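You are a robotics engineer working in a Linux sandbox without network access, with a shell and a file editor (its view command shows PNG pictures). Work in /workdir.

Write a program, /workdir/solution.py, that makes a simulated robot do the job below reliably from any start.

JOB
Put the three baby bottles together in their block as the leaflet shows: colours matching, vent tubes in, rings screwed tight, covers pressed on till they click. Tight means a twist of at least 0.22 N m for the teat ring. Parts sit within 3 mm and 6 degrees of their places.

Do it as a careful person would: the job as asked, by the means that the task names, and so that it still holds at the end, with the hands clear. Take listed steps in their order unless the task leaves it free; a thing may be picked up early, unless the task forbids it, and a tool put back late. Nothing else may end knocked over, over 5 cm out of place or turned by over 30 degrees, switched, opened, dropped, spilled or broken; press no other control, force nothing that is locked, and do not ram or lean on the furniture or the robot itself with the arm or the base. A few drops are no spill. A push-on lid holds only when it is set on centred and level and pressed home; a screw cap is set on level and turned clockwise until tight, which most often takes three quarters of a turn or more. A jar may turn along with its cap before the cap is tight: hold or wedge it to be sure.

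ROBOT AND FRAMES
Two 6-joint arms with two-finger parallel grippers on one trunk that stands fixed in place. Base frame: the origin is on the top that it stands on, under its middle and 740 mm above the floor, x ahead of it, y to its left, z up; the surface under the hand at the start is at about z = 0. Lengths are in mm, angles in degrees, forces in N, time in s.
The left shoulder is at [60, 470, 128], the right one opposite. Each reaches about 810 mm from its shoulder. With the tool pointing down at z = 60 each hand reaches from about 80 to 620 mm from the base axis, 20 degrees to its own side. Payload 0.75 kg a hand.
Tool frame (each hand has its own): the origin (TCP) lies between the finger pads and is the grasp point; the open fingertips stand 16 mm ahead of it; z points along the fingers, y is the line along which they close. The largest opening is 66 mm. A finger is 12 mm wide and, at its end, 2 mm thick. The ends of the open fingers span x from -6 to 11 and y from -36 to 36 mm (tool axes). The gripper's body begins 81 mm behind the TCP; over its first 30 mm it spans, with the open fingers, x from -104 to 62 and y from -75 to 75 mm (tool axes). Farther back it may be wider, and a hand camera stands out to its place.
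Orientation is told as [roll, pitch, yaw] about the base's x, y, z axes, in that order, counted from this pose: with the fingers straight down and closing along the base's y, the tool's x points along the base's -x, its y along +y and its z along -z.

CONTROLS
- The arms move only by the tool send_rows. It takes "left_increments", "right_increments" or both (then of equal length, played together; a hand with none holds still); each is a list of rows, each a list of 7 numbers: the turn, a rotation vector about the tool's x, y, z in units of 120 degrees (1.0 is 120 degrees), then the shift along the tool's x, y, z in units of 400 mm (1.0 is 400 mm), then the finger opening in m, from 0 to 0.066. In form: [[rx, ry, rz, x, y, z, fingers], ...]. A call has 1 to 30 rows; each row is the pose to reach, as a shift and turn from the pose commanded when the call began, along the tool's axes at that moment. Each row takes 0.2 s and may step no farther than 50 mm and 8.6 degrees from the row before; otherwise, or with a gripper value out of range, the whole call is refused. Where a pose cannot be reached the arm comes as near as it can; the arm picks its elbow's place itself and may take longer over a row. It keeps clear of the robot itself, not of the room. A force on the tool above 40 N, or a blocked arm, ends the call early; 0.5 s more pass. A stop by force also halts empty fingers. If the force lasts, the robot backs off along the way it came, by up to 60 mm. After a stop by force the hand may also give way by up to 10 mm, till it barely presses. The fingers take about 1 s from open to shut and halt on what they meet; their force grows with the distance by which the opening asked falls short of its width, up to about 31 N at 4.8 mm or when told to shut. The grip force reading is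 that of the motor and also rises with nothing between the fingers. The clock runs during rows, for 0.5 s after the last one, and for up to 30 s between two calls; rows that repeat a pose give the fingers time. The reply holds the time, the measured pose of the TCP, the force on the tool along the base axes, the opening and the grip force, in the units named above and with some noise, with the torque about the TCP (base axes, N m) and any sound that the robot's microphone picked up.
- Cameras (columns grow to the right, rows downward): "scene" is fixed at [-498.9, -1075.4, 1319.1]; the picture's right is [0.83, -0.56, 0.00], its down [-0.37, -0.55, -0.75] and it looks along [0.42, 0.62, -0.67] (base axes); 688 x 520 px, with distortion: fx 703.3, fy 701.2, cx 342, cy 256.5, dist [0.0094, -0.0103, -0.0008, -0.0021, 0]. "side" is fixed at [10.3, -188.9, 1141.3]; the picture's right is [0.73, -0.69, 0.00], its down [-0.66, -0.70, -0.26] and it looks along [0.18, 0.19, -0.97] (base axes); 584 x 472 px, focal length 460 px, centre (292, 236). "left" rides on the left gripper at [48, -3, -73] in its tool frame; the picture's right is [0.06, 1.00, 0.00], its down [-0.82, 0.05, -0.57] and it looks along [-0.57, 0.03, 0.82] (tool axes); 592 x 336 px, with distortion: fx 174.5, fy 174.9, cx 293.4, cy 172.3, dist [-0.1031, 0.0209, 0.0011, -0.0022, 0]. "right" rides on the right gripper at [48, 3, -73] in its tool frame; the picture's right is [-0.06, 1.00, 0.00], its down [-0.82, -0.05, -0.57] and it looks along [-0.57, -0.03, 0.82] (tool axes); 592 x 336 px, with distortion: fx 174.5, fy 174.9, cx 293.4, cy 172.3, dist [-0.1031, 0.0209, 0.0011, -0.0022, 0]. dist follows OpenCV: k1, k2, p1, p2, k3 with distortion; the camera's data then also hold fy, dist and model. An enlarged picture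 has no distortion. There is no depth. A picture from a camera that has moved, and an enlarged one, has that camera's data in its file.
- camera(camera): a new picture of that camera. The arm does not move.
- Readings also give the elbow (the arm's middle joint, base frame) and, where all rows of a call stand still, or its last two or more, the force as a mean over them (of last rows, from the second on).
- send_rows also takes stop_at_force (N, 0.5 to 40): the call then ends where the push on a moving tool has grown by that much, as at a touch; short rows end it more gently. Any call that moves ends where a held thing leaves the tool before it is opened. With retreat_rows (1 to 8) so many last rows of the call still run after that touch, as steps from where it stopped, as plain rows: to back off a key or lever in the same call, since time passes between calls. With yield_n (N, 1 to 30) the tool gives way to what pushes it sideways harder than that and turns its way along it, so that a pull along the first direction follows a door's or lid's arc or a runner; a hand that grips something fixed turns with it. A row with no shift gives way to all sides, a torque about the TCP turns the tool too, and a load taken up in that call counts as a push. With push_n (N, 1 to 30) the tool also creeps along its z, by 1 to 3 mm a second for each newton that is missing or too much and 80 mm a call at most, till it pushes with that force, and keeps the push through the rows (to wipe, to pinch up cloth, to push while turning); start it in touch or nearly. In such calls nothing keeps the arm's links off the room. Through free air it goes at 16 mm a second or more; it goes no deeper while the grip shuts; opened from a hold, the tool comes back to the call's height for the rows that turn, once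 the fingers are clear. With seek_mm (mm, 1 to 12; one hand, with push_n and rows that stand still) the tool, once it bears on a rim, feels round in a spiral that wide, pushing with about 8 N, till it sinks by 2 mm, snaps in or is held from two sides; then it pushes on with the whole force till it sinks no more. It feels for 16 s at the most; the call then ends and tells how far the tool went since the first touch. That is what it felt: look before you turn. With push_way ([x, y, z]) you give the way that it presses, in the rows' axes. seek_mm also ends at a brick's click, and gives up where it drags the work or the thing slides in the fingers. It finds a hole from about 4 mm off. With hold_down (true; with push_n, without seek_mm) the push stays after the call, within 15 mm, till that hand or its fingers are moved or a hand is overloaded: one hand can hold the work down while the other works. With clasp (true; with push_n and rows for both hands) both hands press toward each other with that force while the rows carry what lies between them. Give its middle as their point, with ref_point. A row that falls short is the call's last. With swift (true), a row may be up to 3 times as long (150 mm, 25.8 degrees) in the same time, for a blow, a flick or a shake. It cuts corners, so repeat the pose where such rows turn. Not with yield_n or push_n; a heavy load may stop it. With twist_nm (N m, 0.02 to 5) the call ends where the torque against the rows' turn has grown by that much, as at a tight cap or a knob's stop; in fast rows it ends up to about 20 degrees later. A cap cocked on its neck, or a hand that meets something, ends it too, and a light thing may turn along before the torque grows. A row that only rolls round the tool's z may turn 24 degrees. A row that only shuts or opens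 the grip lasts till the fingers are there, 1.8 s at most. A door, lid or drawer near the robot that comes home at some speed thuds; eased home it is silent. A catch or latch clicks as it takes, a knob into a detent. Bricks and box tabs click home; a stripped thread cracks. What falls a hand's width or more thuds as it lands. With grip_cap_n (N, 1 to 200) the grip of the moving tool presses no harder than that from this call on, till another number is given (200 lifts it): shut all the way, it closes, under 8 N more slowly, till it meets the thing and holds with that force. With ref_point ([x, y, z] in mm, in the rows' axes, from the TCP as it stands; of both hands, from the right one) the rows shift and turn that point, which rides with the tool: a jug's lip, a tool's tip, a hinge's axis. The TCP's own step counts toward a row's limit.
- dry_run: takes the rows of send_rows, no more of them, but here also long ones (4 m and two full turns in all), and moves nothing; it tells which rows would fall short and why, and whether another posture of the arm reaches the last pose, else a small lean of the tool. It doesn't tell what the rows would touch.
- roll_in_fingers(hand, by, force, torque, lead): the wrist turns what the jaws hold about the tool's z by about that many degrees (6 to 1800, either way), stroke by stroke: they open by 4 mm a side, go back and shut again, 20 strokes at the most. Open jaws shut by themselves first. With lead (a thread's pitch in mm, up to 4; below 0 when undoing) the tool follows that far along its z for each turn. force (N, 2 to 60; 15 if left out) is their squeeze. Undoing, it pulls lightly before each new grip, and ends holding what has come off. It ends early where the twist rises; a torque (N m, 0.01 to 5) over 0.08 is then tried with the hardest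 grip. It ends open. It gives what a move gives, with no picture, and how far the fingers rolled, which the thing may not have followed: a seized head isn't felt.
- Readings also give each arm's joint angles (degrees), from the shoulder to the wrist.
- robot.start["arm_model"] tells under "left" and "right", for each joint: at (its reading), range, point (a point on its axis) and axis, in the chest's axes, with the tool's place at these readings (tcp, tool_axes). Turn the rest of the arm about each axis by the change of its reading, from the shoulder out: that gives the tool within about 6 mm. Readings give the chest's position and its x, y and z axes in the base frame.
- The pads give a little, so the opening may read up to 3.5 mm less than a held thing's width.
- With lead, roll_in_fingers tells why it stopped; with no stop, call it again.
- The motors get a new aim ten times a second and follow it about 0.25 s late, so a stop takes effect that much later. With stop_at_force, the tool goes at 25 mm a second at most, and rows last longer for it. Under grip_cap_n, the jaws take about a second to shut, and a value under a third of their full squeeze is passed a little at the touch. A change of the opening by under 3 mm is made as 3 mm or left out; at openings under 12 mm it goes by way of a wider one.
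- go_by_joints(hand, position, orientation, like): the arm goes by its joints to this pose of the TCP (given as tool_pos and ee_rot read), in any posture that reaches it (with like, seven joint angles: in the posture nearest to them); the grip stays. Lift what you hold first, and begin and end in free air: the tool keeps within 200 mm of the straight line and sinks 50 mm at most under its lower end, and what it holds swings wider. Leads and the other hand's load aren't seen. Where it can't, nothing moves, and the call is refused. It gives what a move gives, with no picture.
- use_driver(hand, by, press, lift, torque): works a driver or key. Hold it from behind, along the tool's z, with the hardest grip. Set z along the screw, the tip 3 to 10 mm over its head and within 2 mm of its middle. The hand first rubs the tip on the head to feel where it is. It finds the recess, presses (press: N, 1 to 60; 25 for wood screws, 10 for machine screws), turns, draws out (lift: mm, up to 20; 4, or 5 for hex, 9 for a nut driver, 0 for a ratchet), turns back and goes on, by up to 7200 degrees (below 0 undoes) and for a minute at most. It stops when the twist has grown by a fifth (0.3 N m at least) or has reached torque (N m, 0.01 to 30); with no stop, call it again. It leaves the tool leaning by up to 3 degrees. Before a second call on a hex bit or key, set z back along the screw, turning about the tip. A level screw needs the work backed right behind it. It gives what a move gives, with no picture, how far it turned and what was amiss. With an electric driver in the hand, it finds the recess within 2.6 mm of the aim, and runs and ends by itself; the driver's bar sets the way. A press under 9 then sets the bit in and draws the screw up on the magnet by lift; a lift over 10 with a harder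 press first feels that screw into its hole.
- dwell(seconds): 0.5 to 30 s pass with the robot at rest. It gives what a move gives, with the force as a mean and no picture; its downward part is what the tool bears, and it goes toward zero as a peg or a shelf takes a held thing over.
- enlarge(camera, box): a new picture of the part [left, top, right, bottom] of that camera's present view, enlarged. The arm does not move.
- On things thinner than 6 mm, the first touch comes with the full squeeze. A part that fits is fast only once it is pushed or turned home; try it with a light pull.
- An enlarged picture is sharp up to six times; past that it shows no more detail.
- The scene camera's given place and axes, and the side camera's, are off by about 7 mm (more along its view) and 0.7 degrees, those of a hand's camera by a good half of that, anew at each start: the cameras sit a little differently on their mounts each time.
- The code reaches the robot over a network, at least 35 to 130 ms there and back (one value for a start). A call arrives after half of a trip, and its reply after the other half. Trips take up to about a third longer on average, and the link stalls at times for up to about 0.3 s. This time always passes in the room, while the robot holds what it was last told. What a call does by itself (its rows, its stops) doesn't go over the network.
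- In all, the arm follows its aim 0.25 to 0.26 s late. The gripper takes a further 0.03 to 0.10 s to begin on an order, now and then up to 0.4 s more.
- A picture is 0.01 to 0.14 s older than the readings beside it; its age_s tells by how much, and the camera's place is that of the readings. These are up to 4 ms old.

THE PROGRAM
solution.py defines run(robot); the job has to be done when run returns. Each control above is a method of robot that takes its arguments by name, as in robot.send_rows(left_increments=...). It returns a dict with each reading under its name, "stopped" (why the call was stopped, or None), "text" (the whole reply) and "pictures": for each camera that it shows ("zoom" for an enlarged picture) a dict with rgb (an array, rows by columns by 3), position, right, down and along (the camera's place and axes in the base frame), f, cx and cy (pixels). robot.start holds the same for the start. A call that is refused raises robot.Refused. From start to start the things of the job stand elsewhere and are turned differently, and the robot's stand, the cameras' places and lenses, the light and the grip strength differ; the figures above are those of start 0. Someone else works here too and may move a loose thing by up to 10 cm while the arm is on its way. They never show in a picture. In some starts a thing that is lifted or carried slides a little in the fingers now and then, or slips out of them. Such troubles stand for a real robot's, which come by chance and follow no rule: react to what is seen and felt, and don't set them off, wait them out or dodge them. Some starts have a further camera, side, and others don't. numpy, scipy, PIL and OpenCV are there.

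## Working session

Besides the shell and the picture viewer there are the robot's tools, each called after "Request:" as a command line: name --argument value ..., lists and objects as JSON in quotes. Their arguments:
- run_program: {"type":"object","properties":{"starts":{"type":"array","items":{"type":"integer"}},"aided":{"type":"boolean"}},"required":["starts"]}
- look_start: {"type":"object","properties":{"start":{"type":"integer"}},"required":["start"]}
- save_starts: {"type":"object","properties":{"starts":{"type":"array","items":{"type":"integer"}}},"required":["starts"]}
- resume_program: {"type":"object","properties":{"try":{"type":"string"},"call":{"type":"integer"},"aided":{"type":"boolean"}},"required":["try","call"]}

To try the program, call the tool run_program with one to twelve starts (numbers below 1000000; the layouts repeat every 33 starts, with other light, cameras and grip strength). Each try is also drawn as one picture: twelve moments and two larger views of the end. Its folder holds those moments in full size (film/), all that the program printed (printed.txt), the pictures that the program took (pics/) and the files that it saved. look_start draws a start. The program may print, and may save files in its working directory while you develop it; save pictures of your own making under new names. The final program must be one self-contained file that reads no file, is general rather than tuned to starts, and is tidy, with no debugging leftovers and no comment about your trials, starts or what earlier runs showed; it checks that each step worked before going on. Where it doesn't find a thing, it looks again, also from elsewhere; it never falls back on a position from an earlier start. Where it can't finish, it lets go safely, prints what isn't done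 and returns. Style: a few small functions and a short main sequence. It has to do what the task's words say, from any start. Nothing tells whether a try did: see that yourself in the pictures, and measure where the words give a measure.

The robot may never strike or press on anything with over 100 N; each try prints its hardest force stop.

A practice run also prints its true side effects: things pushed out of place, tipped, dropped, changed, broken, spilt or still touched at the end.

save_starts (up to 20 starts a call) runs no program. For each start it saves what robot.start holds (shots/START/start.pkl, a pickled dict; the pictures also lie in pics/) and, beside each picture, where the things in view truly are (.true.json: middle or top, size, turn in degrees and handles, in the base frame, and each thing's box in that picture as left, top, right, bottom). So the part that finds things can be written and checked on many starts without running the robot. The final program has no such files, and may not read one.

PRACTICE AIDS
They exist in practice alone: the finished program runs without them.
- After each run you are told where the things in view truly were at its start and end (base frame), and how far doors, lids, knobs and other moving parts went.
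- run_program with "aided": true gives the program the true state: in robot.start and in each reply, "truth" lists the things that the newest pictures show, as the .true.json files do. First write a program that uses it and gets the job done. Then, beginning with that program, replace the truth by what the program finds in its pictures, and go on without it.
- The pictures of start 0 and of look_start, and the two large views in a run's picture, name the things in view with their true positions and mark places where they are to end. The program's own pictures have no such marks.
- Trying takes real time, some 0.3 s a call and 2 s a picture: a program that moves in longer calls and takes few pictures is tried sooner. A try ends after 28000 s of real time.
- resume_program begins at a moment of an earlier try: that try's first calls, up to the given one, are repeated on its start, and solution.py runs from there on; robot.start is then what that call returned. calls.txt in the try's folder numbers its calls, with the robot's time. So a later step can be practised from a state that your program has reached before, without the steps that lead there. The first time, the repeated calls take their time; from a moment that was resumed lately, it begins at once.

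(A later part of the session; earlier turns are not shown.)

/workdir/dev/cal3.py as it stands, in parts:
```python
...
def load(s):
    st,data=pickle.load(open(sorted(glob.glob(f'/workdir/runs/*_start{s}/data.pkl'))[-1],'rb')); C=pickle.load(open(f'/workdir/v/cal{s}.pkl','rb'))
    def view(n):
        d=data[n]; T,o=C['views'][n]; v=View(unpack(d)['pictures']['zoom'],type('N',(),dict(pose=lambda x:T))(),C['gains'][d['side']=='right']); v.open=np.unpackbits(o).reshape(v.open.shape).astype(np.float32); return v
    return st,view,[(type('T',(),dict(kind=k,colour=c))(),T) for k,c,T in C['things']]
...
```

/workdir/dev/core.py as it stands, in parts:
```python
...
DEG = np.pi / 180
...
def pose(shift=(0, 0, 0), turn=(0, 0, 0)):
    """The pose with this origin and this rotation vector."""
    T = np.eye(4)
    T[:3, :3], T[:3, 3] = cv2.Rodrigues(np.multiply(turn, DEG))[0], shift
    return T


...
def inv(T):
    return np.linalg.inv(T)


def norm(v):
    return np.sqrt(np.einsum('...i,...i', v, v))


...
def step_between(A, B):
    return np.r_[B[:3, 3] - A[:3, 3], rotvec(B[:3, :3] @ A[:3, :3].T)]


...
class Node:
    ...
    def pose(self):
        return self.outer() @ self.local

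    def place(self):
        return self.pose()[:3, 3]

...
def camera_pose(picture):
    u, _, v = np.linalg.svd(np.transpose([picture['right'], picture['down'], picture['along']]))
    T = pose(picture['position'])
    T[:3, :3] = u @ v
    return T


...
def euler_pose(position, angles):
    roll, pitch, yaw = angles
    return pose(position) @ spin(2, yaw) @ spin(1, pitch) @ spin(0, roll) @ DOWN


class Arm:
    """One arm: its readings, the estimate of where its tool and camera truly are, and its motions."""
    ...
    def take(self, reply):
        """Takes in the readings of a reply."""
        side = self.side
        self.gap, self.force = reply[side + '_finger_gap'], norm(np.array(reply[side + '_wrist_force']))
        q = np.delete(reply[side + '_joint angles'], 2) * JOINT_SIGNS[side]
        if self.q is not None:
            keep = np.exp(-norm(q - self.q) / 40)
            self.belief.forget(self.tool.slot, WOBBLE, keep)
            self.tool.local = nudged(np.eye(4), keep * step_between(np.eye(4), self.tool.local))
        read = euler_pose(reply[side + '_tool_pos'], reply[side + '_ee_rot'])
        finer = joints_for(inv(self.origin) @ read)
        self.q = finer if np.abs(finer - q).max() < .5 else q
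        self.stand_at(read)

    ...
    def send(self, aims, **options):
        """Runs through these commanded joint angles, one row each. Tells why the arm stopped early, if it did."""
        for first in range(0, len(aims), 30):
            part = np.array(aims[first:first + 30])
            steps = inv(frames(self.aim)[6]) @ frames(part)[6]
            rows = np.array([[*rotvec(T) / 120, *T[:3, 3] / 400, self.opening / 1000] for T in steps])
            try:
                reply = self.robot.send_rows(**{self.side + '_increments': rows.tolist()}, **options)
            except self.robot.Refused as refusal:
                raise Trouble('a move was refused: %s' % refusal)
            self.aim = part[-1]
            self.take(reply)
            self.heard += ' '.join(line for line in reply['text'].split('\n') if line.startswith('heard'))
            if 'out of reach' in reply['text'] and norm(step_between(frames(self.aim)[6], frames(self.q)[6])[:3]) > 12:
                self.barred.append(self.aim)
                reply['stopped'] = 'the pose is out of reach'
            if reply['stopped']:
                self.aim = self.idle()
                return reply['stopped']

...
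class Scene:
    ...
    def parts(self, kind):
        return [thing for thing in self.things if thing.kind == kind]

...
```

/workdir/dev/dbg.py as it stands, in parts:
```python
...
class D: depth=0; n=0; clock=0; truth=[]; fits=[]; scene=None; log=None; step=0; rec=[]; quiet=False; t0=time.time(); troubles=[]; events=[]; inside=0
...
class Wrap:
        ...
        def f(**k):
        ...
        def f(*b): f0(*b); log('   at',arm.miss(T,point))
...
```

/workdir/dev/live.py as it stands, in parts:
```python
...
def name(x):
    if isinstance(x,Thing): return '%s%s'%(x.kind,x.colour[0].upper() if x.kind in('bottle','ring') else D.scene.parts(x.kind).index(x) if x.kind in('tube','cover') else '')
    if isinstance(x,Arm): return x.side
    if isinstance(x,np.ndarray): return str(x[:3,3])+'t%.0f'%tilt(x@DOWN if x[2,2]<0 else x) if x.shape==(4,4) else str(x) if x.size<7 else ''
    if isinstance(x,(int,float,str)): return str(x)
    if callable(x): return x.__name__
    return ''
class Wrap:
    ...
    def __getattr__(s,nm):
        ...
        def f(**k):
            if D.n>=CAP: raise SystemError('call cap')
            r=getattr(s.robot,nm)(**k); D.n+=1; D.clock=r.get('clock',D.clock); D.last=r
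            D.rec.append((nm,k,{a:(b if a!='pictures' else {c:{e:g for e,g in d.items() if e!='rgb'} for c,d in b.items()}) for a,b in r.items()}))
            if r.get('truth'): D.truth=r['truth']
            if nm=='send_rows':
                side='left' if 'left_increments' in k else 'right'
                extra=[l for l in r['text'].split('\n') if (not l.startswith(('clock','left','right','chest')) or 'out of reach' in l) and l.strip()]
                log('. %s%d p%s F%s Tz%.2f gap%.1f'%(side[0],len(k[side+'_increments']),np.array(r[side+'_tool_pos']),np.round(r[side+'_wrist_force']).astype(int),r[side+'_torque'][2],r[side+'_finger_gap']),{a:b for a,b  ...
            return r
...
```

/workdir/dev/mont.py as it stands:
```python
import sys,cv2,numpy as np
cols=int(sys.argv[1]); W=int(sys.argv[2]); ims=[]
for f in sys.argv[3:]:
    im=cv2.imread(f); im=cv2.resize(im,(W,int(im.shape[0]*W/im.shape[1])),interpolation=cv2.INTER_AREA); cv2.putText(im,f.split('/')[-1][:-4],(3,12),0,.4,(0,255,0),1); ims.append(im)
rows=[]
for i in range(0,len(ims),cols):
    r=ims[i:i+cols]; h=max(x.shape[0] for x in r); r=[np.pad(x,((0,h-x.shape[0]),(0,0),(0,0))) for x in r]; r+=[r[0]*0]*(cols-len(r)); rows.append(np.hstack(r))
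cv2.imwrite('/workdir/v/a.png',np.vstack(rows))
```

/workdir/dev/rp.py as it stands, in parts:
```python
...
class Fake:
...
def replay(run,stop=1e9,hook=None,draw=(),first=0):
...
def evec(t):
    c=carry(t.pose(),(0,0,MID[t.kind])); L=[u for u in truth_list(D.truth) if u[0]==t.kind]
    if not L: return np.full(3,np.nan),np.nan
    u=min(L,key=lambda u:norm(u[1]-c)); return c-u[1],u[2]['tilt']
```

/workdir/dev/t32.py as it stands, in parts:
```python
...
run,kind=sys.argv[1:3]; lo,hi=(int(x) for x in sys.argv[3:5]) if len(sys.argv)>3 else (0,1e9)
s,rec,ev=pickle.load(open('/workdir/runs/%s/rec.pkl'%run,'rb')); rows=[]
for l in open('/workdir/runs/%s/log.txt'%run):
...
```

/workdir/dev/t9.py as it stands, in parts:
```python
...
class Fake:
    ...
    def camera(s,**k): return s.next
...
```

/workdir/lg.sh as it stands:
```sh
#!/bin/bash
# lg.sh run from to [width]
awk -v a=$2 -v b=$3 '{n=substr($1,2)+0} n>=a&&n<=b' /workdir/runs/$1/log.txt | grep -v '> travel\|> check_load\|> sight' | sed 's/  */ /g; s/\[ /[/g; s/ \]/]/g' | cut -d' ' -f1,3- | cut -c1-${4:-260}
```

```bash
cd /workdir; for s in 0 16 32; do echo "== $s"; grep -h "=== step\|TROUBLE" runs/028_start$s/log.txt | sed 's/  */ /g' | cut -c1-60 | tr '\n' ';'; echo; awk '/ at \[/{n++} /LOWER/{print $1,$4,n,$NF; n=0}' runs/028_start$s/log.txt | tr '\n' ';'; echo; done
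```

```text
== 0
#0 0s === step 0 bottle real 0;#80 163s === step 1 bottle real 219;#104 214s === step 2 bottle real 304;#128 268s === step 3 tube real 399;#151 317s === step 4 tube real 470;#174 363s === step 5 tube real 536;#220 457s === step 6 ring real 666;#286 616s === step 7 ring real 914;#350 772s === step 8 ring real 1144;#409 930s !! TROUBLE a ring is not where it was;#511 1233s !! TROUBLE a ring does not go onto its seat;#592 1484s !! TROUBLE a ring does not go onto its seat;#672 1733s !! TROUBLE a ring does not go onto its seat;
#76 bottleG 3 True;#100 bottleO 3 True;#124 bottleP 3 True;#147 tube0 1 True;#170 tube1 1 True;#194 tube2 1 True;#216 tube2 1 True;#240 ringG 3 True;#307 ringO 3 True;#364 ringP 1 True;#405 ringP 18 True;#459 ringP 26 False;#484 ringP 17 False;#510 ringP 17 False;#539 ringP 17 False;#565 ringP 17 False;#591 ringP 17 False;#620 ringP 17 False;#646 ringP 18 False;#671 ringP 17 False;#701 ringP 18 False;#727 ringP 18 False;
== 16
#0 0s === step 0 bottle real 0;#207 373s === step 1 bottle real 504;#240 457s === step 2 bottle real 641;#268 524s === step 3 tube real 733;#289 565s === step 4 tube real 787;#375 724s !! TROUBLE a tube does not sit right;#402 774s === step 5 tube real 1028;#451 881s === step 6 ring real 1147;#527 1076s === step 7 ring real 1440;#594 1239s === step 8 ring real 1704;#664 1416s === step 9 cover real 1975;#699 1490s === step 10 cover real 2067;#735 1564s === step 11 cover real 2157;
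#203 bottleP 3 True;#236 bottleO 12 True;#264 bottleG 6 True;#285 tube1 1 True;#306 tube0 1 True;#328 tube0 1 True;#349 tube0 1 True;#371 tube0 1 True;#398 tube0 1 True;#422 tube2 1 True;#447 tube2 1 True;#478 ringO 10 True;#548 ringG 4 True;#615 ringP 3 True;#683 cover1 2 True;#719 cover2 2 True;
== 32
#0 0s === step 0 bottle real 0;#69 131s === step 1 bottle real 187;#94 184s === step 2 bottle real 285;#119 237s === step 3 tube real 372;#160 325s === step 4 tube real 487;#243 486s !! TROUBLE a tube does not sit right;#246 491s === step 5 tube real 707;#272 549s === step 6 ring real 774;#361 776s === step 7 ring real 1146;#440 975s === step 8 ring real 1459;#520 1179s === step 9 cover real 1793;#558 1259s === step 10 cover real 1896;#598 1347s === step 11 cover real 2039;
#65 bottleO 3 True;#90 bottleG 3 True;#115 bottleP 3 True;#136 tube2 1 True;#156 tube2 1 True;#175 tube0 1 True;#197 tube0 1 True;#218 tube0 1 True;#239 tube0 1 True;#268 tube1 1 True;#293 ringP 3 True;#387 ringO 9 True;#466 ringG 8 True;#541 cover2 2 True;#582 cover0 7 True;#618 cover1 2 True;
```

```bash
cd /workdir; ./lg.sh 028_start0 350 412 330 | grep -v "^#[0-9]* \. \|> peek"; python3 dev/t32.py 028_start0 ring 350 410
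```

```text
#350 look l block 0.63 v0.4 s0.5 [165.7 148.7 -0.2] e[3 1 0] t0/0; -bottleO 0.00 v0.0 s0.0 [-1.1 0.1 8.5] ax[0. -0.2] e[3 -1 0] t0/0; ringO 0.57 v1.0 s0.4 [0.3 -0. 102.4] ax[-0.6 0.3] e[3 -2 2] t1/0; -tube1 0.00 v0.0 s0.0 [-0. 0. 41.3] ax[0. 0.] e[3 -1 0] t0/0
#350 === step 8 ring real 1144
#350 > fit_next ring
#350 > install ringP bottleP
#350 > pick right ringP [147.8 -298. 19.8]t0 [0. 0. 55.]
#350 > reach_for right ringP [147.8 -298. 19.8]t0 66
#350 > park left
#353 look r ringP 0.66 v1.0 s1.1 [146.7 -301.1 -0.2] e[5 4 -1] t0/0
#355 look r ringP 0.60 v1.0 s0.6 [146.7 -301.2 -0.2] e[5 4 -1] t0/0
#356 home [-1.1 -0.5 22.3] -> [0.2 -1.2 -0.8]
#359 look r ringP 0.81 v0.8 s1.0 [0.4 0. 20.] ax[-0.4 -0.1] e[5 3 -1] t1/0
#359 > put right [250. -60. 0.]t0 [250.1 -59.7 20.]t0
#362 look r ringP 0.66 v0.8 s0.5 [0.5 -0. 20.3] ax[-0.8 0.] e[4 4 -2] t1/1
#363 home [-0.5 -1.5 0.9] -> [-1. -0.7 -0.5]
#364 at [-0.1 0.1 -0.5]
#364 LOWER ringP [-0.1 0.1 -0.5] lead 0 True
#364 > let_go right
#368 look r ringP 0.62 v1.0 s0.4 [249. -61.3 0.1] e[4 4 0] t1/0
#368 > pick left ringP [249.5 -63.7 20.]t1 [0. 0. 55.]
#368 > reach_for left ringP [249.5 -63.7 20.]t1 66
#368 > park right
#372 look l ringP 0.60 v1.0 s0.6 [248.9 -61.3 0.5] e[4 4 0] t0/0
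#374 look l ringP 0.57 v1.0 s0.6 [248.9 -61.3 0.] e[4 4 0] t0/0
#375 home [1.5 2.4 14.9] -> [0.7 0.1 1.6]
#378 look l ringP 0.67 v0.8 s1.8 [-0.1 0.1 22.1] ax[-0.6 0.3] e[3 4 0] t1/1
#378 > put left bottleP [0. 0. 105.5]t0 [175.3 250. 135.8]t1
#380 look l -bottleP 0.39 v0.2 s0.5 [97. -0.4 8.3] ax[0.1 0.1] e[-10 8 0] t0/0; ringP 0.67 v0.8 s0.4 [-0.3 0.1 22.3] ax[-0.8 0.4] e[1 2 0] t0/1; -tube2 0.00 v0.1 s0.0 [0.4 0.4 41.5] ax[0. -0.] e[-10 7 -1] t0/0
#382 look l block 0.58 v0.2 s3.6 [164.5 150.4 -0.1] e[2 2 0] t0/0; -bottleO 0.00 v0.0 s0.0 [-1.1 0.1 8.4] ax[0. -0.2] e[1 0 0] t0/0; bottleP 0.64 v0.6 s0.6 [96.9 -0.5 8.3] ax[0.1 0.1] e[1 4 0] t0/0; ringO 0.66 v0.4 s2.0 [1.5 -0.2 100.5] ax[-0. 0.] e[2 2 0] t0/0; ringP 0.65 v0.8 s0.3 [-0.3 0.2 22.5] ax[-1. 0.3] e[1 1 0] t0/1; -tu
#384 look l -bottleP 0.27 v0.2 s0.8 [96.9 -0.5 8.3] ax[0.1 0.1] e[1 4 0] t0/0; ringP 0.67 v0.8 s0.2 [-0.5 0.1 22.5] ax[-1. 0.4] e[1 1 1] t0/1; -tube2 0.00 v0.2 s0.0 [0.4 0.5 41.5] ax[0. -0.] e[1 2 -1] t0/0
#386 look l -bottleP 0.00 v0.1 s0.0 [96.9 -0.5 8.3] ax[0.1 0.1] e[1 4 0] t0/0; ringP 0.64 v0.8 s0.2 [-0.5 0.1 22.6] ax[-0.9 0.3] e[2 2 0] t0/1; -tube2 0.00 v0.0 s0.0 [0.4 0.5 41.5] ax[0. -0.] e[1 2 -1] t0/0
#387 home [0. 2.4 -0.4] -> [0.3 -0.6 -0.1]
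#388 at [0.2 -1.2 9.6]
#389 at [2.1 -1.2 9.4]
#390 at [2. 0.3 9.3]
#391 at [-0.1 0.8 7.8]
#392 at [0.2 0.4 7.6]
#393 at [-0. -1.9 6.3]
#394 at [0.3 -2.8 4.9]
#395 at [0.3 -2.3 4.4]
#396 at [-1.4 0.7 3.6]
#397 at [-1.3 -0.2 3.7]
#398 at [-1.6 -1.8 3.7]
#399 at [-0.7 -2.8 3.9]
#400 at [0.5 -3.5 4.2]
#401 at [2.1 -2.6 4.5]
#402 at [1.5 0.5 4.1]
#403 at [-0. 1.1 3.6]
#404 at [-2. 0.8 3.4]
#405 at [-1.9 -0.5 2.9]
#405 LOWER ringP [-1.9 -0.5 2.9] lead [-0.2 0. 0.] True
#405 > let_go left bottleP
#409 look l -bottleP 0.00 v0.1 s0.0 [96.8 -0.5 8.4] ax[0.1 0.1] e[3 5 0] t0/0; -ringP 0.35 v0.9 s1.9 [1.4 1.1 108.5] ax[0.6 0.] e[19 -26 12] t1/60; -tube2 0.00 v0.0 s0.0 [0.4 0.5 41.5] ax[0. -0.] e[7 -5 -1] t0/0
#409 !! TROUBLE a ring is not where it was
#409 > recover 
#409 > let_go left
#412 > fit_next ring
#412 > inspect [187.9 244.8 0.] 45 310
#364 est[-0.1 0.1 -0.5] F[-1 -1 -1] r[nan nan nan] t1 tube[nan nan] btNone
#388 est[0.2 -1.2 9.6] F[-1 1 4] r[1 5 9] t1 tube[1 2] bt1 | #389 est[2.1 -1.2 9.4] F[1 -1 4] r[2 3 9] t0 tube[1 1] bt0 | #390 est[2 0.3 9.3] F[-2 2 2] r[2 5 9] t1 tube[2 1] bt0 | #391 est[-0.1 0.8 7.8] F[-1 1 1] r[-1 7 8] t8 tube[3 -1] bt0 | #392 est[0.2 0.4 7.6] F[2 -1 3] r[-3 11 6] t16 tube[4 -1] bt2 | #393 est[-0 -1.9 6.3] F[1 -3 2] r[-2 7 6] t16 tube[4 -3] bt0 | #394 est[0.3 -2.8 4.9] F[1 -2 2] r[-4 9 3] t23 tube[3 -4] bt1 | #395 est[0.3 -2.3 4.4] F[0 1 2] r[-4 10 2] t26 tube[3 -4] bt2 | #396 est[-1.4 0.7 3.6] F[-1 1 -1] r[-5 12 2] t28 tube[3 -3] bt1 | #397 est[-1.3 -0.2 3.7] F[0 1 2] r[-5 13 2] t29 tube[4 -3] bt1 | #398 est[-1.6 -1.8 3.7] F[1 -4 3] r[-5 12 2] t30 tube[3 -3] bt1 | #399 est[-0.7 -2.8 3.9] F[0 0 3] r[-5 11 1] t29 tube[3 -4] bt2 | #400 est[0.5 -3.5 4.2] F[-1 1 4] r[-4 11 2] t29 tube[3 -4] bt2 | #401 est[2.1 -2.6 4.5] F[0 0 4] r[-3 11 2] t28 tube[4 -4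] bt3 | #402 est[1.5 0.5 4.1] F[0 -1 0] r[-4 14 1] t29 tube[4 -3] bt2 | #403 est[-0 1.1 3.6] F[0 -2 4] r[-5 14 1] t31 tube[4 -3] bt2 | #404 est[-2 0.8 3.4] F[2 -4 1] r[-6 14 1] t31 tube[3 -2] bt1 | #405 est[-1.9 -0.5 2.9] F[-3 2 8] r[-6 15 1] t34 tube[3 -2] bt1
```

```bash
cd /workdir; for s in 0 16 32; do for k in bottle ring cover tube; do python3 dev/t32.py 028_start$s $k | cut -c1-250 | head -5; done; echo; done; grep -h "look" runs/028_start0/log.txt | grep -o "^#[0-9]*\|block [^;]*" | tr '\n' ' ' | sed 's/#[0-9]* \(#[0-9]* \)*#/#/g; s/  */ /g; s/t0\/0//g' | cut -c1-2500
```

```text
#74 est[-1 -0.6 18.2] F[0 3 -5] b[-0.4 1.8 17 ] t1 | #75 est[0.1 -0.8 14.3] F[0 1 -2] b[0.6 1.8 14 ] t1 | #76 est[-0.2 -0.9 1.1] F[0 -4 3] b[0.6 1.8 0 ] t1
#98 est[-0.4 -1.8 19 ] F[1 -4 2] b[0 0 18] t1 | #99 est[-1.1 -0 13.2] F[0 -1 -2] b[-1 2 12] t1 | #100 est[0.1 -3.7 1.3] F[0 0 6] b[0 0 0] t1
#122 est[0.1 -0.3 18.8] F[2 -2 0] b[0.4 2.2 18 ] t1 | #123 est[0.1 -0 14 ] F[0 -1 1] b[0.4 2.2 12 ] t1 | #124 est[1.2 -2.5 1.6] F[1 1 4] b[0.4 1.2 0 ] t0
#238 est[-0.9 -0.1 5.8] F[0 -2 -1] r[1 2 7] t2 tube[2 1] bt0 | #239 est[-1.4 -0.5 1 ] F[0 2 -2] r[-1 2 2] t2 tube[-1 0] bt0 | #240 est[-0.8 -0.6 -0.5] F[0 2 -2] r[0 1 0] t1 tube[-1 1] bt1
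#305 est[-0.1 1 5.4] F[0 -1 0] r[0 4 7] t2 tube[0 3] bt0 | #306 est[0.7 0.2 2.7] F[1 -6 -1] r[0 2 4] t2 tube[0 2] bt1 | #307 est[-0.2 -1 -0.8] F[2 -2 1] r[0 0 0] t1 tube[-1 0] bt1
#364 est[-0.1 0.1 -0.5] F[-1 -1 -1] r[nan nan nan] t1 tube[nan nan] btNone
#388 est[0.2 -1.2 9.6] F[-1 1 4] r[1 5 9] t1 tube[1 2] bt1 | #389 est[2.1 -1.2 9.4] F[1 -1 4] r[2 3 9] t0 tube[1 1] bt0 | #390 est[2 0.3 9.3] F[-2 2 2] r[2 5 9] t1 tube[2 1] bt0 | #391 est[-0.1 0.8 7.8] F[-1 1 1] r[-1 7 8] t8 tube[3 -1] bt0 | #392 es
#434 est[-0.4 -1.4 10.3] F[0 0 10] r[-2 5 8] t4 tube[-3 4] bt0 | #435 est[1.4 -1.1 8.4] F[1 -1 7] r[-3 9 5] t3 tube[-4 8] bt2 | #436 est[0.6 1.1 7.8] F[0 0 5] r[-4 10 6] t4 tube[-4 8] bt1 | #437 est[-0.3 1 8.2] F[2 -2 6] r[-5 10 6] t4 tube[-5 9] bt1 
#147 est[0.6 0 1.9] F[1 -5 7] t[2 2 0] t0
#170 est[-0.3 -1.2 1.4] F[0 1 2] t[0 0 1] t0
#194 est[1.8 -3.4 3.3] F[1 0 5] t[2 -1 1] t1
#216 est[-0.6 -1.4 1.4] F[-1 3 7] t[0 2 1] t0

#201 est[-0.4 0.3 20.1] F[-2 3 -1] b[-0.5 1.4 19 ] t0 | #202 est[0.4 -0.9 14.9] F[1 -1 0] b[0.5 -0.6 14 ] t0 | #203 est[0.6 -2.2 1 ] F[0 -2 1] b[0.5 -1.6 0 ] t0
#225 est[-1 -0.5 19.1] F[3 -4 0] b[-1 0 19] t0 | #226 est[-0.6 -1.4 16.4] F[2 -2 0] b[0 0 16] t1 | #227 est[-0.1 -1.3 19.6] F[0 1 0] b[0 0 19] t1 | #228 est[-1.5 0.7 16.9] F[-2 4 -2] b[-1 2 16] t1 | #229 est[-2 -0.7 16.2] F[0 -2 0] b[-1 1 16] t1 | #2
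#259 est[-0.6 -1.6 19.3] F[1 -4 -1] b[0.5 -1.4 19 ] t1 | #260 est[-0.8 -2.7 19.8] F[0 -5 4] b[-0.5 -2.4 20 ] t1 | #261 est[-0.7 -1.9 17.9] F[1 -2 0] b[-0.5 -1.4 18 ] t1 | #262 est[0.4 -0.8 18 ] F[2 -5 2] b[0.5 -0.4 18 ] t1 | #263 est[-2 1 14.6] F[-2 
#469 est[1.5 0.6 8.4] F[-2 -6 -2] r[2 1 9] t0 tube[2 2] bt0 | #470 est[2.3 2.7 8.6] F[2 4 2] r[2 3 10] t1 tube[2 2] bt0 | #471 est[2.1 2.4 5.3] F[3 10 2] r[3 3 6] t1 tube[2 3] bt0 | #472 est[1.6 2.5 4.9] F[-3 -7 -2] r[2 4 6] t2 tube[2 3] bt0 | #473 e
#545 est[1.2 0.9 7 ] F[2 4 0] r[1 0 8] t1 tube[2 1] bt0 | #546 est[1.7 0.7 3.9] F[2 3 0] r[1 0 5] t1 tube[1 1] bt0 | #547 est[1 -1.1 3 ] F[0 -1 -1] r[1 -2 4] t1 tube[1 -1] bt1 | #548 est[2.4 0.4 0.2] F[1 3 1] r[0 0 0] t1 tube[0 1] bt1
#613 est[-0.9 -1.5 2.4] F[1 8 -2] r[-1 -1 0] t1 tube[0 0] bt1 | #614 est[-0.6 -0.5 3.5] F[1 8 1] r[-1 -1 0] t2 tube[0 0] bt2 | #615 est[1.3 0.1 0.7] F[2 12 5] r[1 -1 0] t1 tube[1 0] bt1
#682 est[0.2 -0.4 3.6] F[0 1 1] c[0 -1 1] t2 | #683 est[0.5 0.2 2.3] F[2 4 4] c[0 0 1] t2
#718 est[-0.9 0.4 4.3] F[-2 -4 -3] c[-1 -1 2] t2 | #719 est[0.7 0.8 1.5] F[-2 -3 -2] c[0 0 1] t0
#285 est[-0.5 -1.5 1.5] F[-2 6 0] t[1 -1 1] t0
#306 est[-0.3 1.7 1.2] F[-2 5 -3] t[1 1 1] t0
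#328 est[-1.5 1.8 1.7] F[-3 9 -4] t[1 2 2] t0
#349 est[1 -1.5 0.9] F[-2 4 -1] t[3 -2 1] t1
#371 est[1.6 0.6 1 ] F[-2 8 -4] t[4 1 1] t1

#63 est[0.6 -0.3 19.4] F[0 7 -4] b[-1 2 19] t1 | #64 est[0.9 -0.5 13.6] F[1 -2 -2] b[0 2 13] t1 | #65 est[1 -3.5 0.6] F[4 -13 5] b[0 0 0] t1
#88 est[0 -0.9 19 ] F[1 -4 0] b[-1.8 1.2 18 ] t1 | #89 est[-0.3 1 13.8] F[0 1 -3] b[-0.2 1.7 13 ] t1 | #90 est[1.1 -1.8 1.9] F[1 -3 2] b[0.8 0.7 1 ] t1
#113 est[-0.3 0.4 18.3] F[-1 10 -4] b[-1.8 2.3 18 ] t1 | #114 est[-0.3 1.7 8.4] F[-1 -2 -2] b[-1.8 2.3 8 ] t1 | #115 est[-0 -0.4 1.1] F[1 -12 6] b[-1.8 1.3 1 ] t2
#291 est[-1 -1.4 4.7] F[0 2 -1] r[-1 -3 7] t2 tube[0 -2] bt0 | #292 est[-0.9 0.2 1.9] F[0 1 0] r[-1 -1 5] t2 tube[-1 -1] bt0 | #293 est[0.1 -0.9 -2 ] F[-1 -1 0] r[-1 -1 0] t1 tube[0 0] bt1
#379 est[1.4 -0.1 8.5] F[1 2 -1] r[2 -2 10] t2 tube[1 -2] bt0 | #380 est[2.6 -0.7 8.1] F[-1 -2 -1] r[3 -2 10] t2 tube[2 -1] bt0 | #381 est[1.3 0.9 7.2] F[-1 -1 -1] r[2 -1 9] t2 tube[3 0] bt0 | #382 est[1.4 1 5.2] F[-1 0 -1] r[2 0 7] t1 tube[3 1] bt0 
#459 est[0.2 0 7.2] F[1 6 0] r[1 1 10] t0 tube[0 1] bt0 | #460 est[0.8 -0.1 5.1] F[-2 -4 -2] r[1 1 7] t0 tube[1 2] bt0 | #461 est[2.7 0.1 4.3] F[0 0 -1] r[3 1 7] t0 tube[3 2] bt0 | #462 est[2.4 2.7 3.9] F[1 4 0] r[3 4 7] t0 tube[3 3] bt0 | #463 est[0
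#540 est[-0.1 0.4 4.4] F[0 1 -2] c[0 0 2] t2 | #541 est[-0.2 0.9 1.8] F[-1 -1 0] c[0 0 1] t1
#576 est[0.8 0.1 6.3] F[0 0 1] c[1 1 5] t0 | #577 est[1.9 0.5 6.4] F[0 -2 -1] c[3 2 5] t0 | #578 est[1.6 2.2 6.4] F[1 7 2] c[2 3 5] t1 | #579 est[1.3 2.8 6.5] F[2 8 3] c[2 4 5] t1 | #580 est[-0.6 1.1 5.5] F[2 4 1] c[0 2 4] t2 | #581 est[-0.2 -0.9 3.9
#617 est[0.2 0.7 3.4] F[1 2 0] c[0 0 2] t1 | #618 est[0 1.2 2.1] F[1 1 5] c[0 0 1] t1
#136 est[-0.6 0.8 4.4] F[-1 3 0] t[-1 2 3] t0
#156 est[-0.4 1.2 1.4] F[0 4 -1] t[0 2 1] t0
#175 est[1.5 -2.3 1.9] F[2 -7 4] t[1 -2 1] t0
#197 est[2.2 -1.9 0.3] F[0 -1 0] t[2 -2 1] t0
#218 est[-0.7 -3.4 0.6] F[-1 -2 -1] t[0 -4 1] t0

#90 block 0.82 v0.3 s0.6 [164.6 149.8 -0.6] e[ 2 2 -1]  #92 block 0.80 v0.3 s0.7 [164.6 149.8 -0.6] e[ 2 2 -1]  #94 block 0.82 v0.3 s0.5 [164.6 149.8 -0.6] e[ 2 2 -1]  #96 block 0.83 v0.3 s0.8 [164.6 149.7 -0.6] e[ 2 2 -1]  #104 block 0.80 v0.4 s0.9 [164.7 149.7 -0.6] e[ 2 2 -1]  #163 block 0.60 v0.4 s0.6 [165.2 149.8 -0.6] e[ 2 2 -1]  #165 block 0.68 v0.4 s0.3 [165.3 149.8 -0.6] e[ 2 2 -1]  #167 block 0.66 v0.4 s0.3 [165.3 149.7 -0.6] e[ 2 2 -1]  #169 block 0.76 v0.3 s0.2 [165.3 149.7 -0.6] e[ 2 2 -1]  #174 block 0.70 v0.4 s0.2 [165.2 149.8 -0.6] e[ 2 2 -1]  #298 block 0.72 v0.2 s1.2 [165.6 149. -0.2] e[3 1 0]  #300 block 0.80 v0.2 s0.4 [165.5 149.2 -0.2] e[3 1 0]  #302 block 0.73 v0.2 s1.4 [165.5 149.1 -0.2] e[3 1 0]  #304 block 0.68 v0.2 s1.7 [165.6 148.9 -0.2] e[3 1 0]  #311 block 0.67 v0.3 s0.5 [165.4 148.9 -0.2] e[2 1 0]  #314 block 0.60 v0.4 s0.6 [165.6 148.7 -0.2] e[3 1 0]  #316 block 0.63 v0.3 s1.1 [165.6 148.7 -0.2] e[3 1 0]  #350 block 0.63 v0.4 s0.5 [165.7 148.7 -0.2] e[3 1 0]  #382 block 0.58 v0.2 s3.6 [164.5 150.4 -0.1] e[2 2 0]  #735 
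```

```bash
cd /workdir; python3 dev/mont.py 2 800 runs/028_start0/o0{350,380,382,384}.jpg
```

```text
(no output)
```

View /workdir/v/a.png

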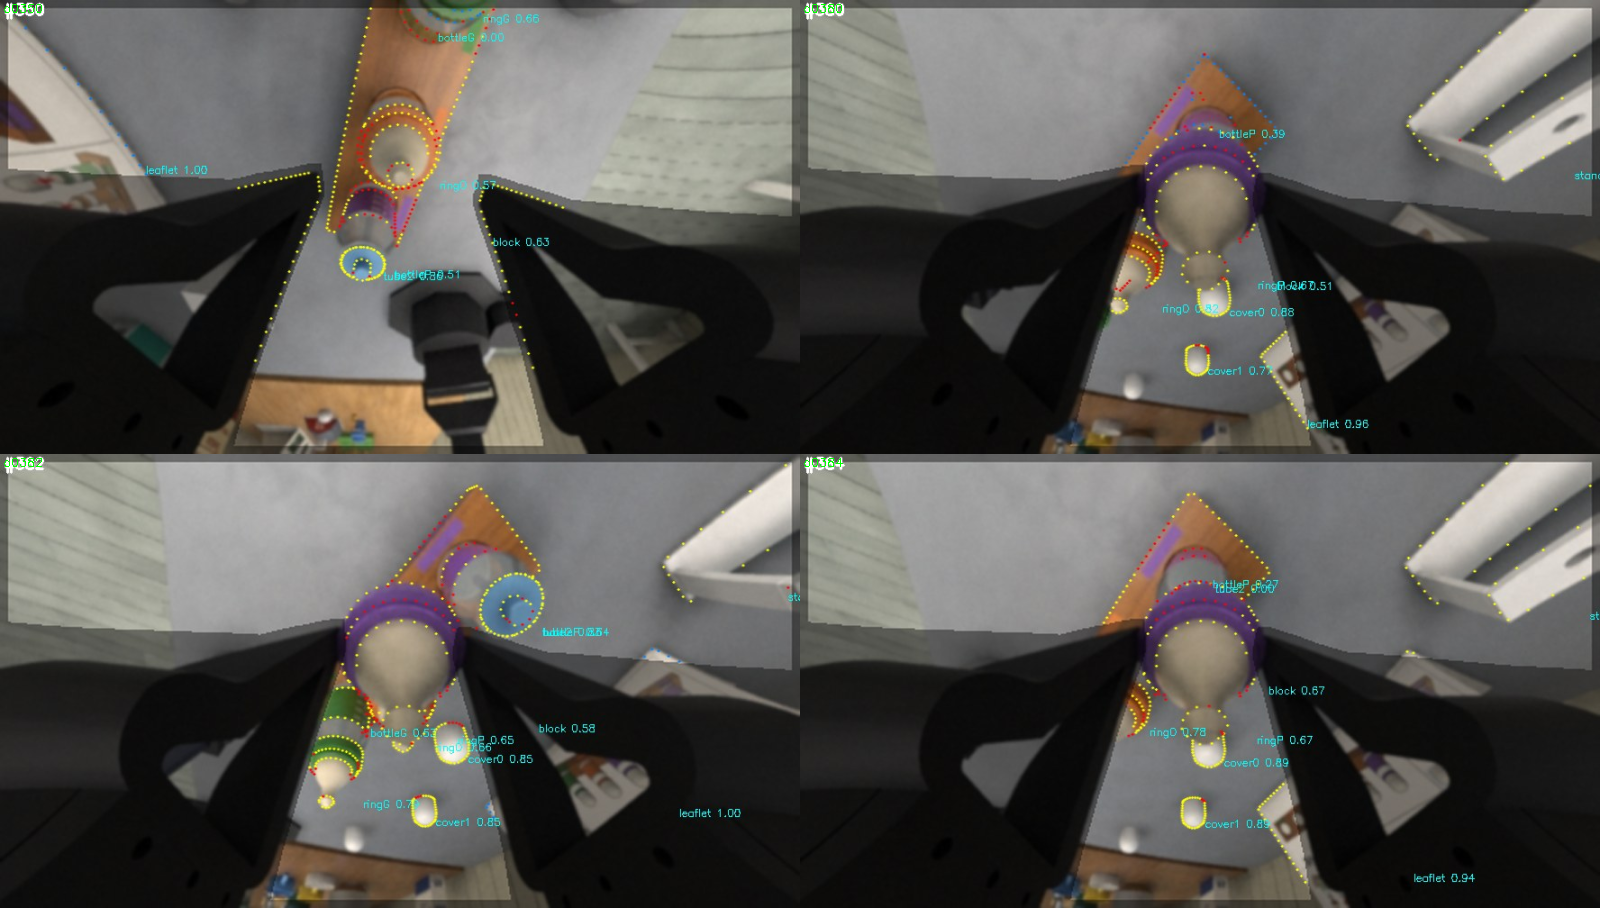

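```bash
cd /workdir/dev; cat rp.py; ls ../runs/028_start0/pics | head -4; ls ../runs/028_start0/pics | wc -l
```

```text
"""offline replay of a recorded run with the present core"""
import sys,glob,os,pickle,json
sys.path.insert(0,'/workdir/dev')
src=open('/workdir/dev/core.py').read()+open('/workdir/dev/dbg.py').read()
exec(compile(src,'core+dbg','exec'))
class Fake:
    def __init__(s,run):
        s.dir='/workdir/runs/'+run; s.start,s.rec,s.events=pickle.load(open(s.dir+'/rec.pkl','rb'))
        files=sorted((f for f in glob.glob(s.dir+'/pics/*.png') if not os.path.basename(f).startswith('000_')),key=lambda f:int(os.path.basename(f).split('_')[0]))
        ns=[i+1 for i,r in enumerate(s.rec) if r[0] in('camera','enlarge')]; assert len(ns)==len(files),(len(ns),len(files)); s.file=dict(zip(ns,files))
    def reply(s,**k):
        r=s.rec[s.n][2]; s.n+=1; D.n=s.n; D.truth=r.get('truth') or D.truth
        return dict(r,pictures={c:dict(p,rgb=cv2.imread(s.file[s.n])[:,:,::-1].copy()) for c,p in r['pictures'].items()})
    camera=enlarge=reply
def replay(run,stop=1e9,hook=None,draw=(),first=0):
    R=Fake(run); S=D.scene=Scene(R); fits={}
    fit0,acc0=S.fit,S.accept
    def fit(view,t,*a,**k): fits[t]=f=fit0(view,t,*a,**k); return f
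    def acc(view,t,f): fits[t]=f; acc0(view,t,f)
    S.fit,S.accept=fit,acc
    dec=lambda c:S.things[c[1]] if c[0]=='T' else S.arms[c[1]] if c[0]=='A' else S.sought if c[0]=='L' else c[1]
    for n,m,args,*fl in R.events:
        if n>stop: break
        if fl and fl[0]:
            for t,(t.handled,h,t.seat,t.play,t.fitted,_) in zip(S.things,fl[0]): t.holder=None if h is None else S.things[h]
            S.sought=[t for t,f in zip(S.things,fl[0]) if f[-1]]
        a=[dec(c) for c in args]
        if m=='take':
            if n: a[0].take(R.rec[n-1][2])
        elif m=='look':
            R.n=n; fits.clear(); v=S.look(*a)
            if n+1 in draw: cv2.imwrite('/tmp/r%04d.jpg'%(n+1),overlay(v,fits.items(),2),[1,92])
            if hook: hook(S,n+1,a[0],v,fits,R)
        else: getattr(S,m)(*a)
    return S
def evec(t):
    c=carry(t.pose(),(0,0,MID[t.kind])); L=[u for u in truth_list(D.truth) if u[0]==t.kind]
    if not L: return np.full(3,np.nan),np.nan
    u=min(L,key=lambda u:norm(u[1]-c)); return c-u[1],u[2]['tilt']
000_left.json
000_left.png
000_right.json
000_right.png
370
```

```bash
cd /workdir/dev; export OMP_NUM_THREADS=1 OPENBLAS_NUM_THREADS=1; cat > t34.py <<'EOF'
from rp import *
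run=sys.argv[1]; lo,hi=int(sys.argv[2]),int(sys.argv[3]); kind,idx=sys.argv[4],int(sys.argv[5])
take0=Arm.take
def take(s,r):
    take0(s,r)
    if not hasattr(s,'held'): return
    n=[i for i,x in enumerate(R_.rec) if x[2] is r][0]+1
    if lo<=n<=hi and s.held:
        D.truth=r['truth']; print('  mv',n,'q',s.q,'tool',s.tool.place(),'held e',evec(s.held)[0])
R_=None
F0=Fake.__init__
def fi(s,*a):
    global R_; F0(s,*a); R_=s
Fake.__init__=fi; Arm.take=take
def hook(S,n,arm,v,fits,R):
    if lo<=n<=hi:
        b=S.block; t=S.parts(kind)[idx]; f=fits.get(b)
        print(n,arm.side,'blk',b.place(),'yaw %.1f'%(np.arctan2(b.pose()[1,0],b.pose()[0,0])/DEG),'seen' if b.seen else '-','%.2f v%.2f s%.1f'%(f.share,f.shown,getattr(f,'stretch',0)),'|',name(t),evec(t)[0],t.seen,'| held',evec(arm.held)[0] if arm.held else '','wob',step_between(np.eye(4),arm.tool.local),'cam',step_between(arm.mount,arm.camera.local),'err',arm.linkage.errors)
replay(run,hi,hook)
EOF
python3 t34.py 028_start0 348 392 bottle 2 | sed 's/  */ /g'
```

```text
350 left blk [165.7 148.7 -0.2] yaw 75.6 seen 0.63 v0.42 s0.5 | bottleP [2.3 2.7 0.2] True | held wob [ 0.2 0.3 0.4 -0.1 -0. 0. ] cam [-3.6 -2.5 2.7 -0.1 -0.2 -0.3] err [-0.1 0.8 -0.3 1.7 0.8 2.7 0. -0.2 -0.1 0.2 0.2 0. ]
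353 right blk [165.5 148.7 -0.2] yaw 75.6 - 0.51 v0.42 s2.6 | bottleP [2.1 2.7 0.2] False | held wob [-0.3 -0.2 -0.2 -0. 0.1 0.1] cam [-8. -4.7 7.4 -0.1 -0.7 0.2] err [-0.1 -0.2 -0.5 1.1 -0.7 3.1 0. 0.1 -0.1 -0. -0.1 0. ]
355 right blk [165.5 148.7 -0.1] yaw 75.6 - 0.48 v0.38 s3.6 | bottleP [2.1 2.7 0.2] False | held wob [-0.3 -0.1 -0.2 -0.1 0.1 0.1] cam [-8. -4.8 7.4 -0.1 -0.7 0.2] err [-0.1 -0.2 -0.7 1.1 -0.7 3.1 0. 0.1 0.1 -0. -0.1 0. ]
 mv 358 q [ 62.9 -24.5 145. -1.5 61.2 -4.7] tool [ 147.2 -301.1 74. ] held e [ 4.6 2.8 -0.7]
359 right blk [157.5 153.3 -0.1] yaw 75.2 seen 0.66 v0.28 s3.4 | bottleP [-5.3 7.1 0.2] False | held [ 5. 3.3 -1.4] wob [-0.2 -0.1 -0.1 -0. 0.1 0. ] cam [-8. -4.8 7.3 -0.1 -0.7 0.2] err [-0.1 -0.2 -0.7 1.1 -0.7 3.1 0. 0.1 0.1 -0. -0.2 0. ]
 mv 360 q [65.2 23. 89.3 -1.5 68.6 1. ] tool [251.3 -58.5 67.3] held e [ 4.2 4.3 -2.2]
 mv 361 q [65.4 25.5 93.1 -1.7 62.3 1.2] tool [249.4 -60.9 30. ] held e [ 4.3 3.9 -1.6]
362 right blk [157.6 153.1 -0.1] yaw 75.2 - 0.00 v0.02 s0.0 | bottleP [-5.2 6.9 0.2] False | held [ 4.5 3.7 -1.6] wob [-0.2 -0. -0.2 -0. 0.1 0. ] cam [-8. -4.8 7.2 -0.1 -0.7 0.2] err [-0.1 -0.2 -0.7 1.1 -0.7 3.1 0. 0.1 0. -0. -0.2 0. ]
 mv 363 q [65.4 25.5 93.5 -1.5 61.7 1.1] tool [249.1 -60.5 28.8] held e [ 4.1 4.4 -2. ]
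 mv 364 q [65.3 26.3 94.1 -1.5 60. 1. ] tool [250. -59.8 19.8] held e [ 3.9 4. -2. ]
 mv 365 q [65.3 26.2 94.1 -1.4 60.3 1. ] tool [249.2 -60.7 20. ] held e [ 4.1 4.1 -1.8]
368 right blk [152.2 155.4 -0.1] yaw 76.3 seen 0.58 v0.20 s2.3 | bottleP [-12.4 9.7 0.2] False | held wob [ 0.2 -0.1 -0.2 0. 0.1 0.1] cam [-8. -4.8 7.3 -0.1 -0.7 0.2] err [-0. -0.2 -0.7 1.1 -0.7 3.1 0. 0.1 0.1 -0. -0.2 0. ]
372 left blk [152.2 155.7 -0.1] yaw 76.3 - 0.00 v0.00 s0.0 | bottleP [-12.4 9.9 0.2] False | held wob [-0.2 0. 0.1 0. -0. 0.1] cam [-3.6 -2.5 2.7 -0.1 -0.2 -0.3] err [-0.1 0.8 -0.3 1.7 0.7 2.7 0. -0.2 -0.1 0.2 0.2 0. ]
374 left blk [152.2 155.6 -0.1] yaw 76.3 - 0.00 v0.00 s0.0 | bottleP [-12.4 9.9 0.2] False | held wob [-0.2 0.1 -0.1 -0. -0.1 0. ] cam [-3.6 -2.5 2.7 -0.1 -0.2 -0.3] err [-0.1 0.8 -0.3 1.7 0.8 2.7 0. -0.2 -0.1 0.2 0.2 0. ]
 mv 377 q [-70.2 48.7 42.5 -1.5 88.2 -0.2] tool [252. -62. 72.6] held e [2.3 4.1 0.2]
378 left blk [152.2 155.6 -0.1] yaw 76.3 - 0.00 v0.00 s0.0 | bottleP [-12.4 9.9 0.2] False | held [ 3.4 3.9 -0.4] wob [-0.3 -0. -0. -0. -0.1 0. ] cam [-3.6 -2.5 2.7 -0.1 -0.2 -0.3] err [-0.1 0.8 -0.3 1.7 0.8 2.7 0. -0.2 -0.1 0.2 0.2 0. ]
 mv 379 q [-62.2 -21.9 120.6 -1.7 79. 2.9] tool [175.5 249.8 183.9] held e [ 0.8 -0.4 0.3]
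380 left blk [154.6 154.2 -0.1] yaw 76.3 - 0.51 v0.30 s4.4 | bottleP [-9.9 8.5 0.2] False | held [0.6 1.8 0.4] wob [ 0.1 -0.3 -0.2 -0.1 0.1 -0. ] cam [-3.6 -2.6 2.6 -0.1 -0.2 -0.3] err [-0.1 0.8 -0.3 1.7 0.8 2.7 0. -0.2 -0.1 0.2 0.2 0. ]
 mv 381 q [-74.4 -17.8 117.2 -1.6 78.4 -9.2] tool [132.3 210.6 183.5] held e [ 0.8 -0.9 0.6]
382 left blk [164.5 150.4 -0.1] yaw 75.4 seen 0.58 v0.23 s3.6 | bottleP [1.5 4.1 0.3] True | held [0.9 1.3 0.2] wob [ 0.1 -0.4 0. -0. 0. -0. ] cam [-3.6 -2.6 2.7 -0.1 -0.2 -0.3] err [-0.1 0.8 -0.3 1.7 0.8 2.7 0. -0.2 -0.1 0.2 0.2 0. ]
 mv 383 q [-60. -19.5 119.1 -1.9 78.1 5.4] tool [189.1 244. 181.4] held e [ 0.6 -0.5 0.4]
384 left blk [164.7 150.5 -0.1] yaw 75.5 seen 0.67 v0.23 s0.4 | bottleP [1.5 4.2 0.3] False | held [0.7 1.4 0.6] wob [-0. -0.3 -0.3 -0.1 0. -0. ] cam [-3.6 -2.6 2.7 -0.1 -0.2 -0.3] err [-0.1 0.8 -0.3 1.7 0.8 2.7 0. -0.2 -0.1 0.2 0.2 0. ]
 mv 385 q [-59.8 -18.1 123.8 -2. 72.4 5.7] tool [189. 245.3 151.2] held e [ 1.6 -0.3 0.2]
386 left blk [164.7 150.4 -0.1] yaw 75.6 seen 0.66 v0.23 s0.3 | bottleP [1.4 4.2 0.3] False | held [ 1.5 1.7 -0.1] wob [-0.1 -0.4 -0.3 -0. 0. -0. ] cam [-3.6 -2.6 2.7 -0.1 -0.2 -0.3] err [-0.1 0.8 -0.3 1.7 0.8 2.7 0. -0.2 -0.1 0.2 0.2 0. ]
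 mv 387 q [-59.8 -18.2 123.9 -2. 72.1 5.7] tool [189.2 244.4 151.3] held e [ 0.8 -0.2 0.2]
 mv 388 q [-59.9 -18.1 124.9 -1.9 70.6 5.5] tool [189.1 244. 146. ] held e [ 0.6 -0.7 0.8]
 mv 389 q [-59.7 -18.1 124.9 -1.8 70.2 5.7] tool [190.9 244. 145.8] held e [1.4 0.3 0.6]
 mv 390 q [-59.5 -18.3 125.1 -1.8 70.3 5.8] tool [190.8 245.5 145.7] held e [ 1.3 -0.1 0.6]
 mv 391 q [-59.9 -18.3 125.4 -1.8 70.3 5.6] tool [188.7 245.9 144.2] held e [ 2.2 -1.8 0.1]
 mv 392 q [-60.1 -18.2 125.4 -1.5 70.3 5. ] tool [188.9 245.5 144. ] held e [ 3.4 -4.2 0.9]
```

```bash
cd /workdir/dev; export OMP_NUM_THREADS=1 OPENBLAS_NUM_THREADS=1; cat > t35.py <<'EOF'
from rp import *
run=sys.argv[1]; s,rec,ev=pickle.load(open('/workdir/runs/%s/rec.pkl'%run,'rb'))
mount={a:inv(euler_pose(s[a+'_tool_pos'],s[a+'_ee_rot']))@camera_pose(s['pictures'][a]) for a in('left','right')}
last={};out=[]
for i,(nm,k,r) in enumerate(rec):
    if nm=='send_rows':
        a='left' if 'left_increments' in k else 'right'; last[a]=(euler_pose(r[a+'_tool_pos'],r[a+'_ee_rot']),i,r)
    elif nm=='camera' and k['camera'] in last:
        a=k['camera']; T=camera_pose(r['pictures'][a])@inv(mount[a]); d=step_between(last[a][0],T); out.append(d)
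        if int(sys.argv[2])<=i+1<=int(sys.argv[3]):
            p=last[a][0][:3,3]; tr=lambda r:min([u['centre'] for u in r['truth']],key=lambda c:norm(np.subtract(c,p)))
            print(i+1,a,d,'truth mv',tr(last[a][2]),'look',tr(r),[k for k in r if 'pos' in k], r.get(a+'_tool_pos'),p, r['clock'] if 'clock' in r else '',last[a][2]['clock'])
out=np.array(out); print(out.mean(0),out.std(0)); print(rec[381][2]['text'][:600])
EOF
python3 t35.py 028_start0 375 390
```

```text
378 left [-0.1  2.5 -0.3  0.  -0.1 -0. ] truth mv [249.0, -64.0, 77.0] look [249.0, -64.0, 77.0] [] None [247.2 -64.9  75.4]  840.1
380 left [-0.   2.4  0.  -0.1 -0.  -0. ] truth mv [175.0, 250.0, 188.0] look [175.0, 250.0, 188.0] [] None [170.7 247.9 183.8]  846.1
382 left [ 0.2  2.3 -0.2 -0.   0.   0. ] truth mv [132.0, 211.0, 187.0] look [132.0, 211.0, 187.0] [] None [127.4 209.8 183.7]  849.3
384 left [-0.   2.2 -0.2  0.  -0.1 -0. ] truth mv [189.0, 244.0, 185.0] look [189.0, 244.0, 185.0] [] None [184.8 242.  181.4]  852.7
386 left [-0.1  2.2 -0.3 -0.  -0.1  0. ] truth mv [188.0, 245.0, 155.0] look [188.0, 245.0, 155.0] [] None [184.8 243.2 151. ]  855.8
[ 0.1  1.5 -0.1  0.  -0.  -0. ] [0.8 1.1 0.5 0.  0.  0. ]
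taken
```

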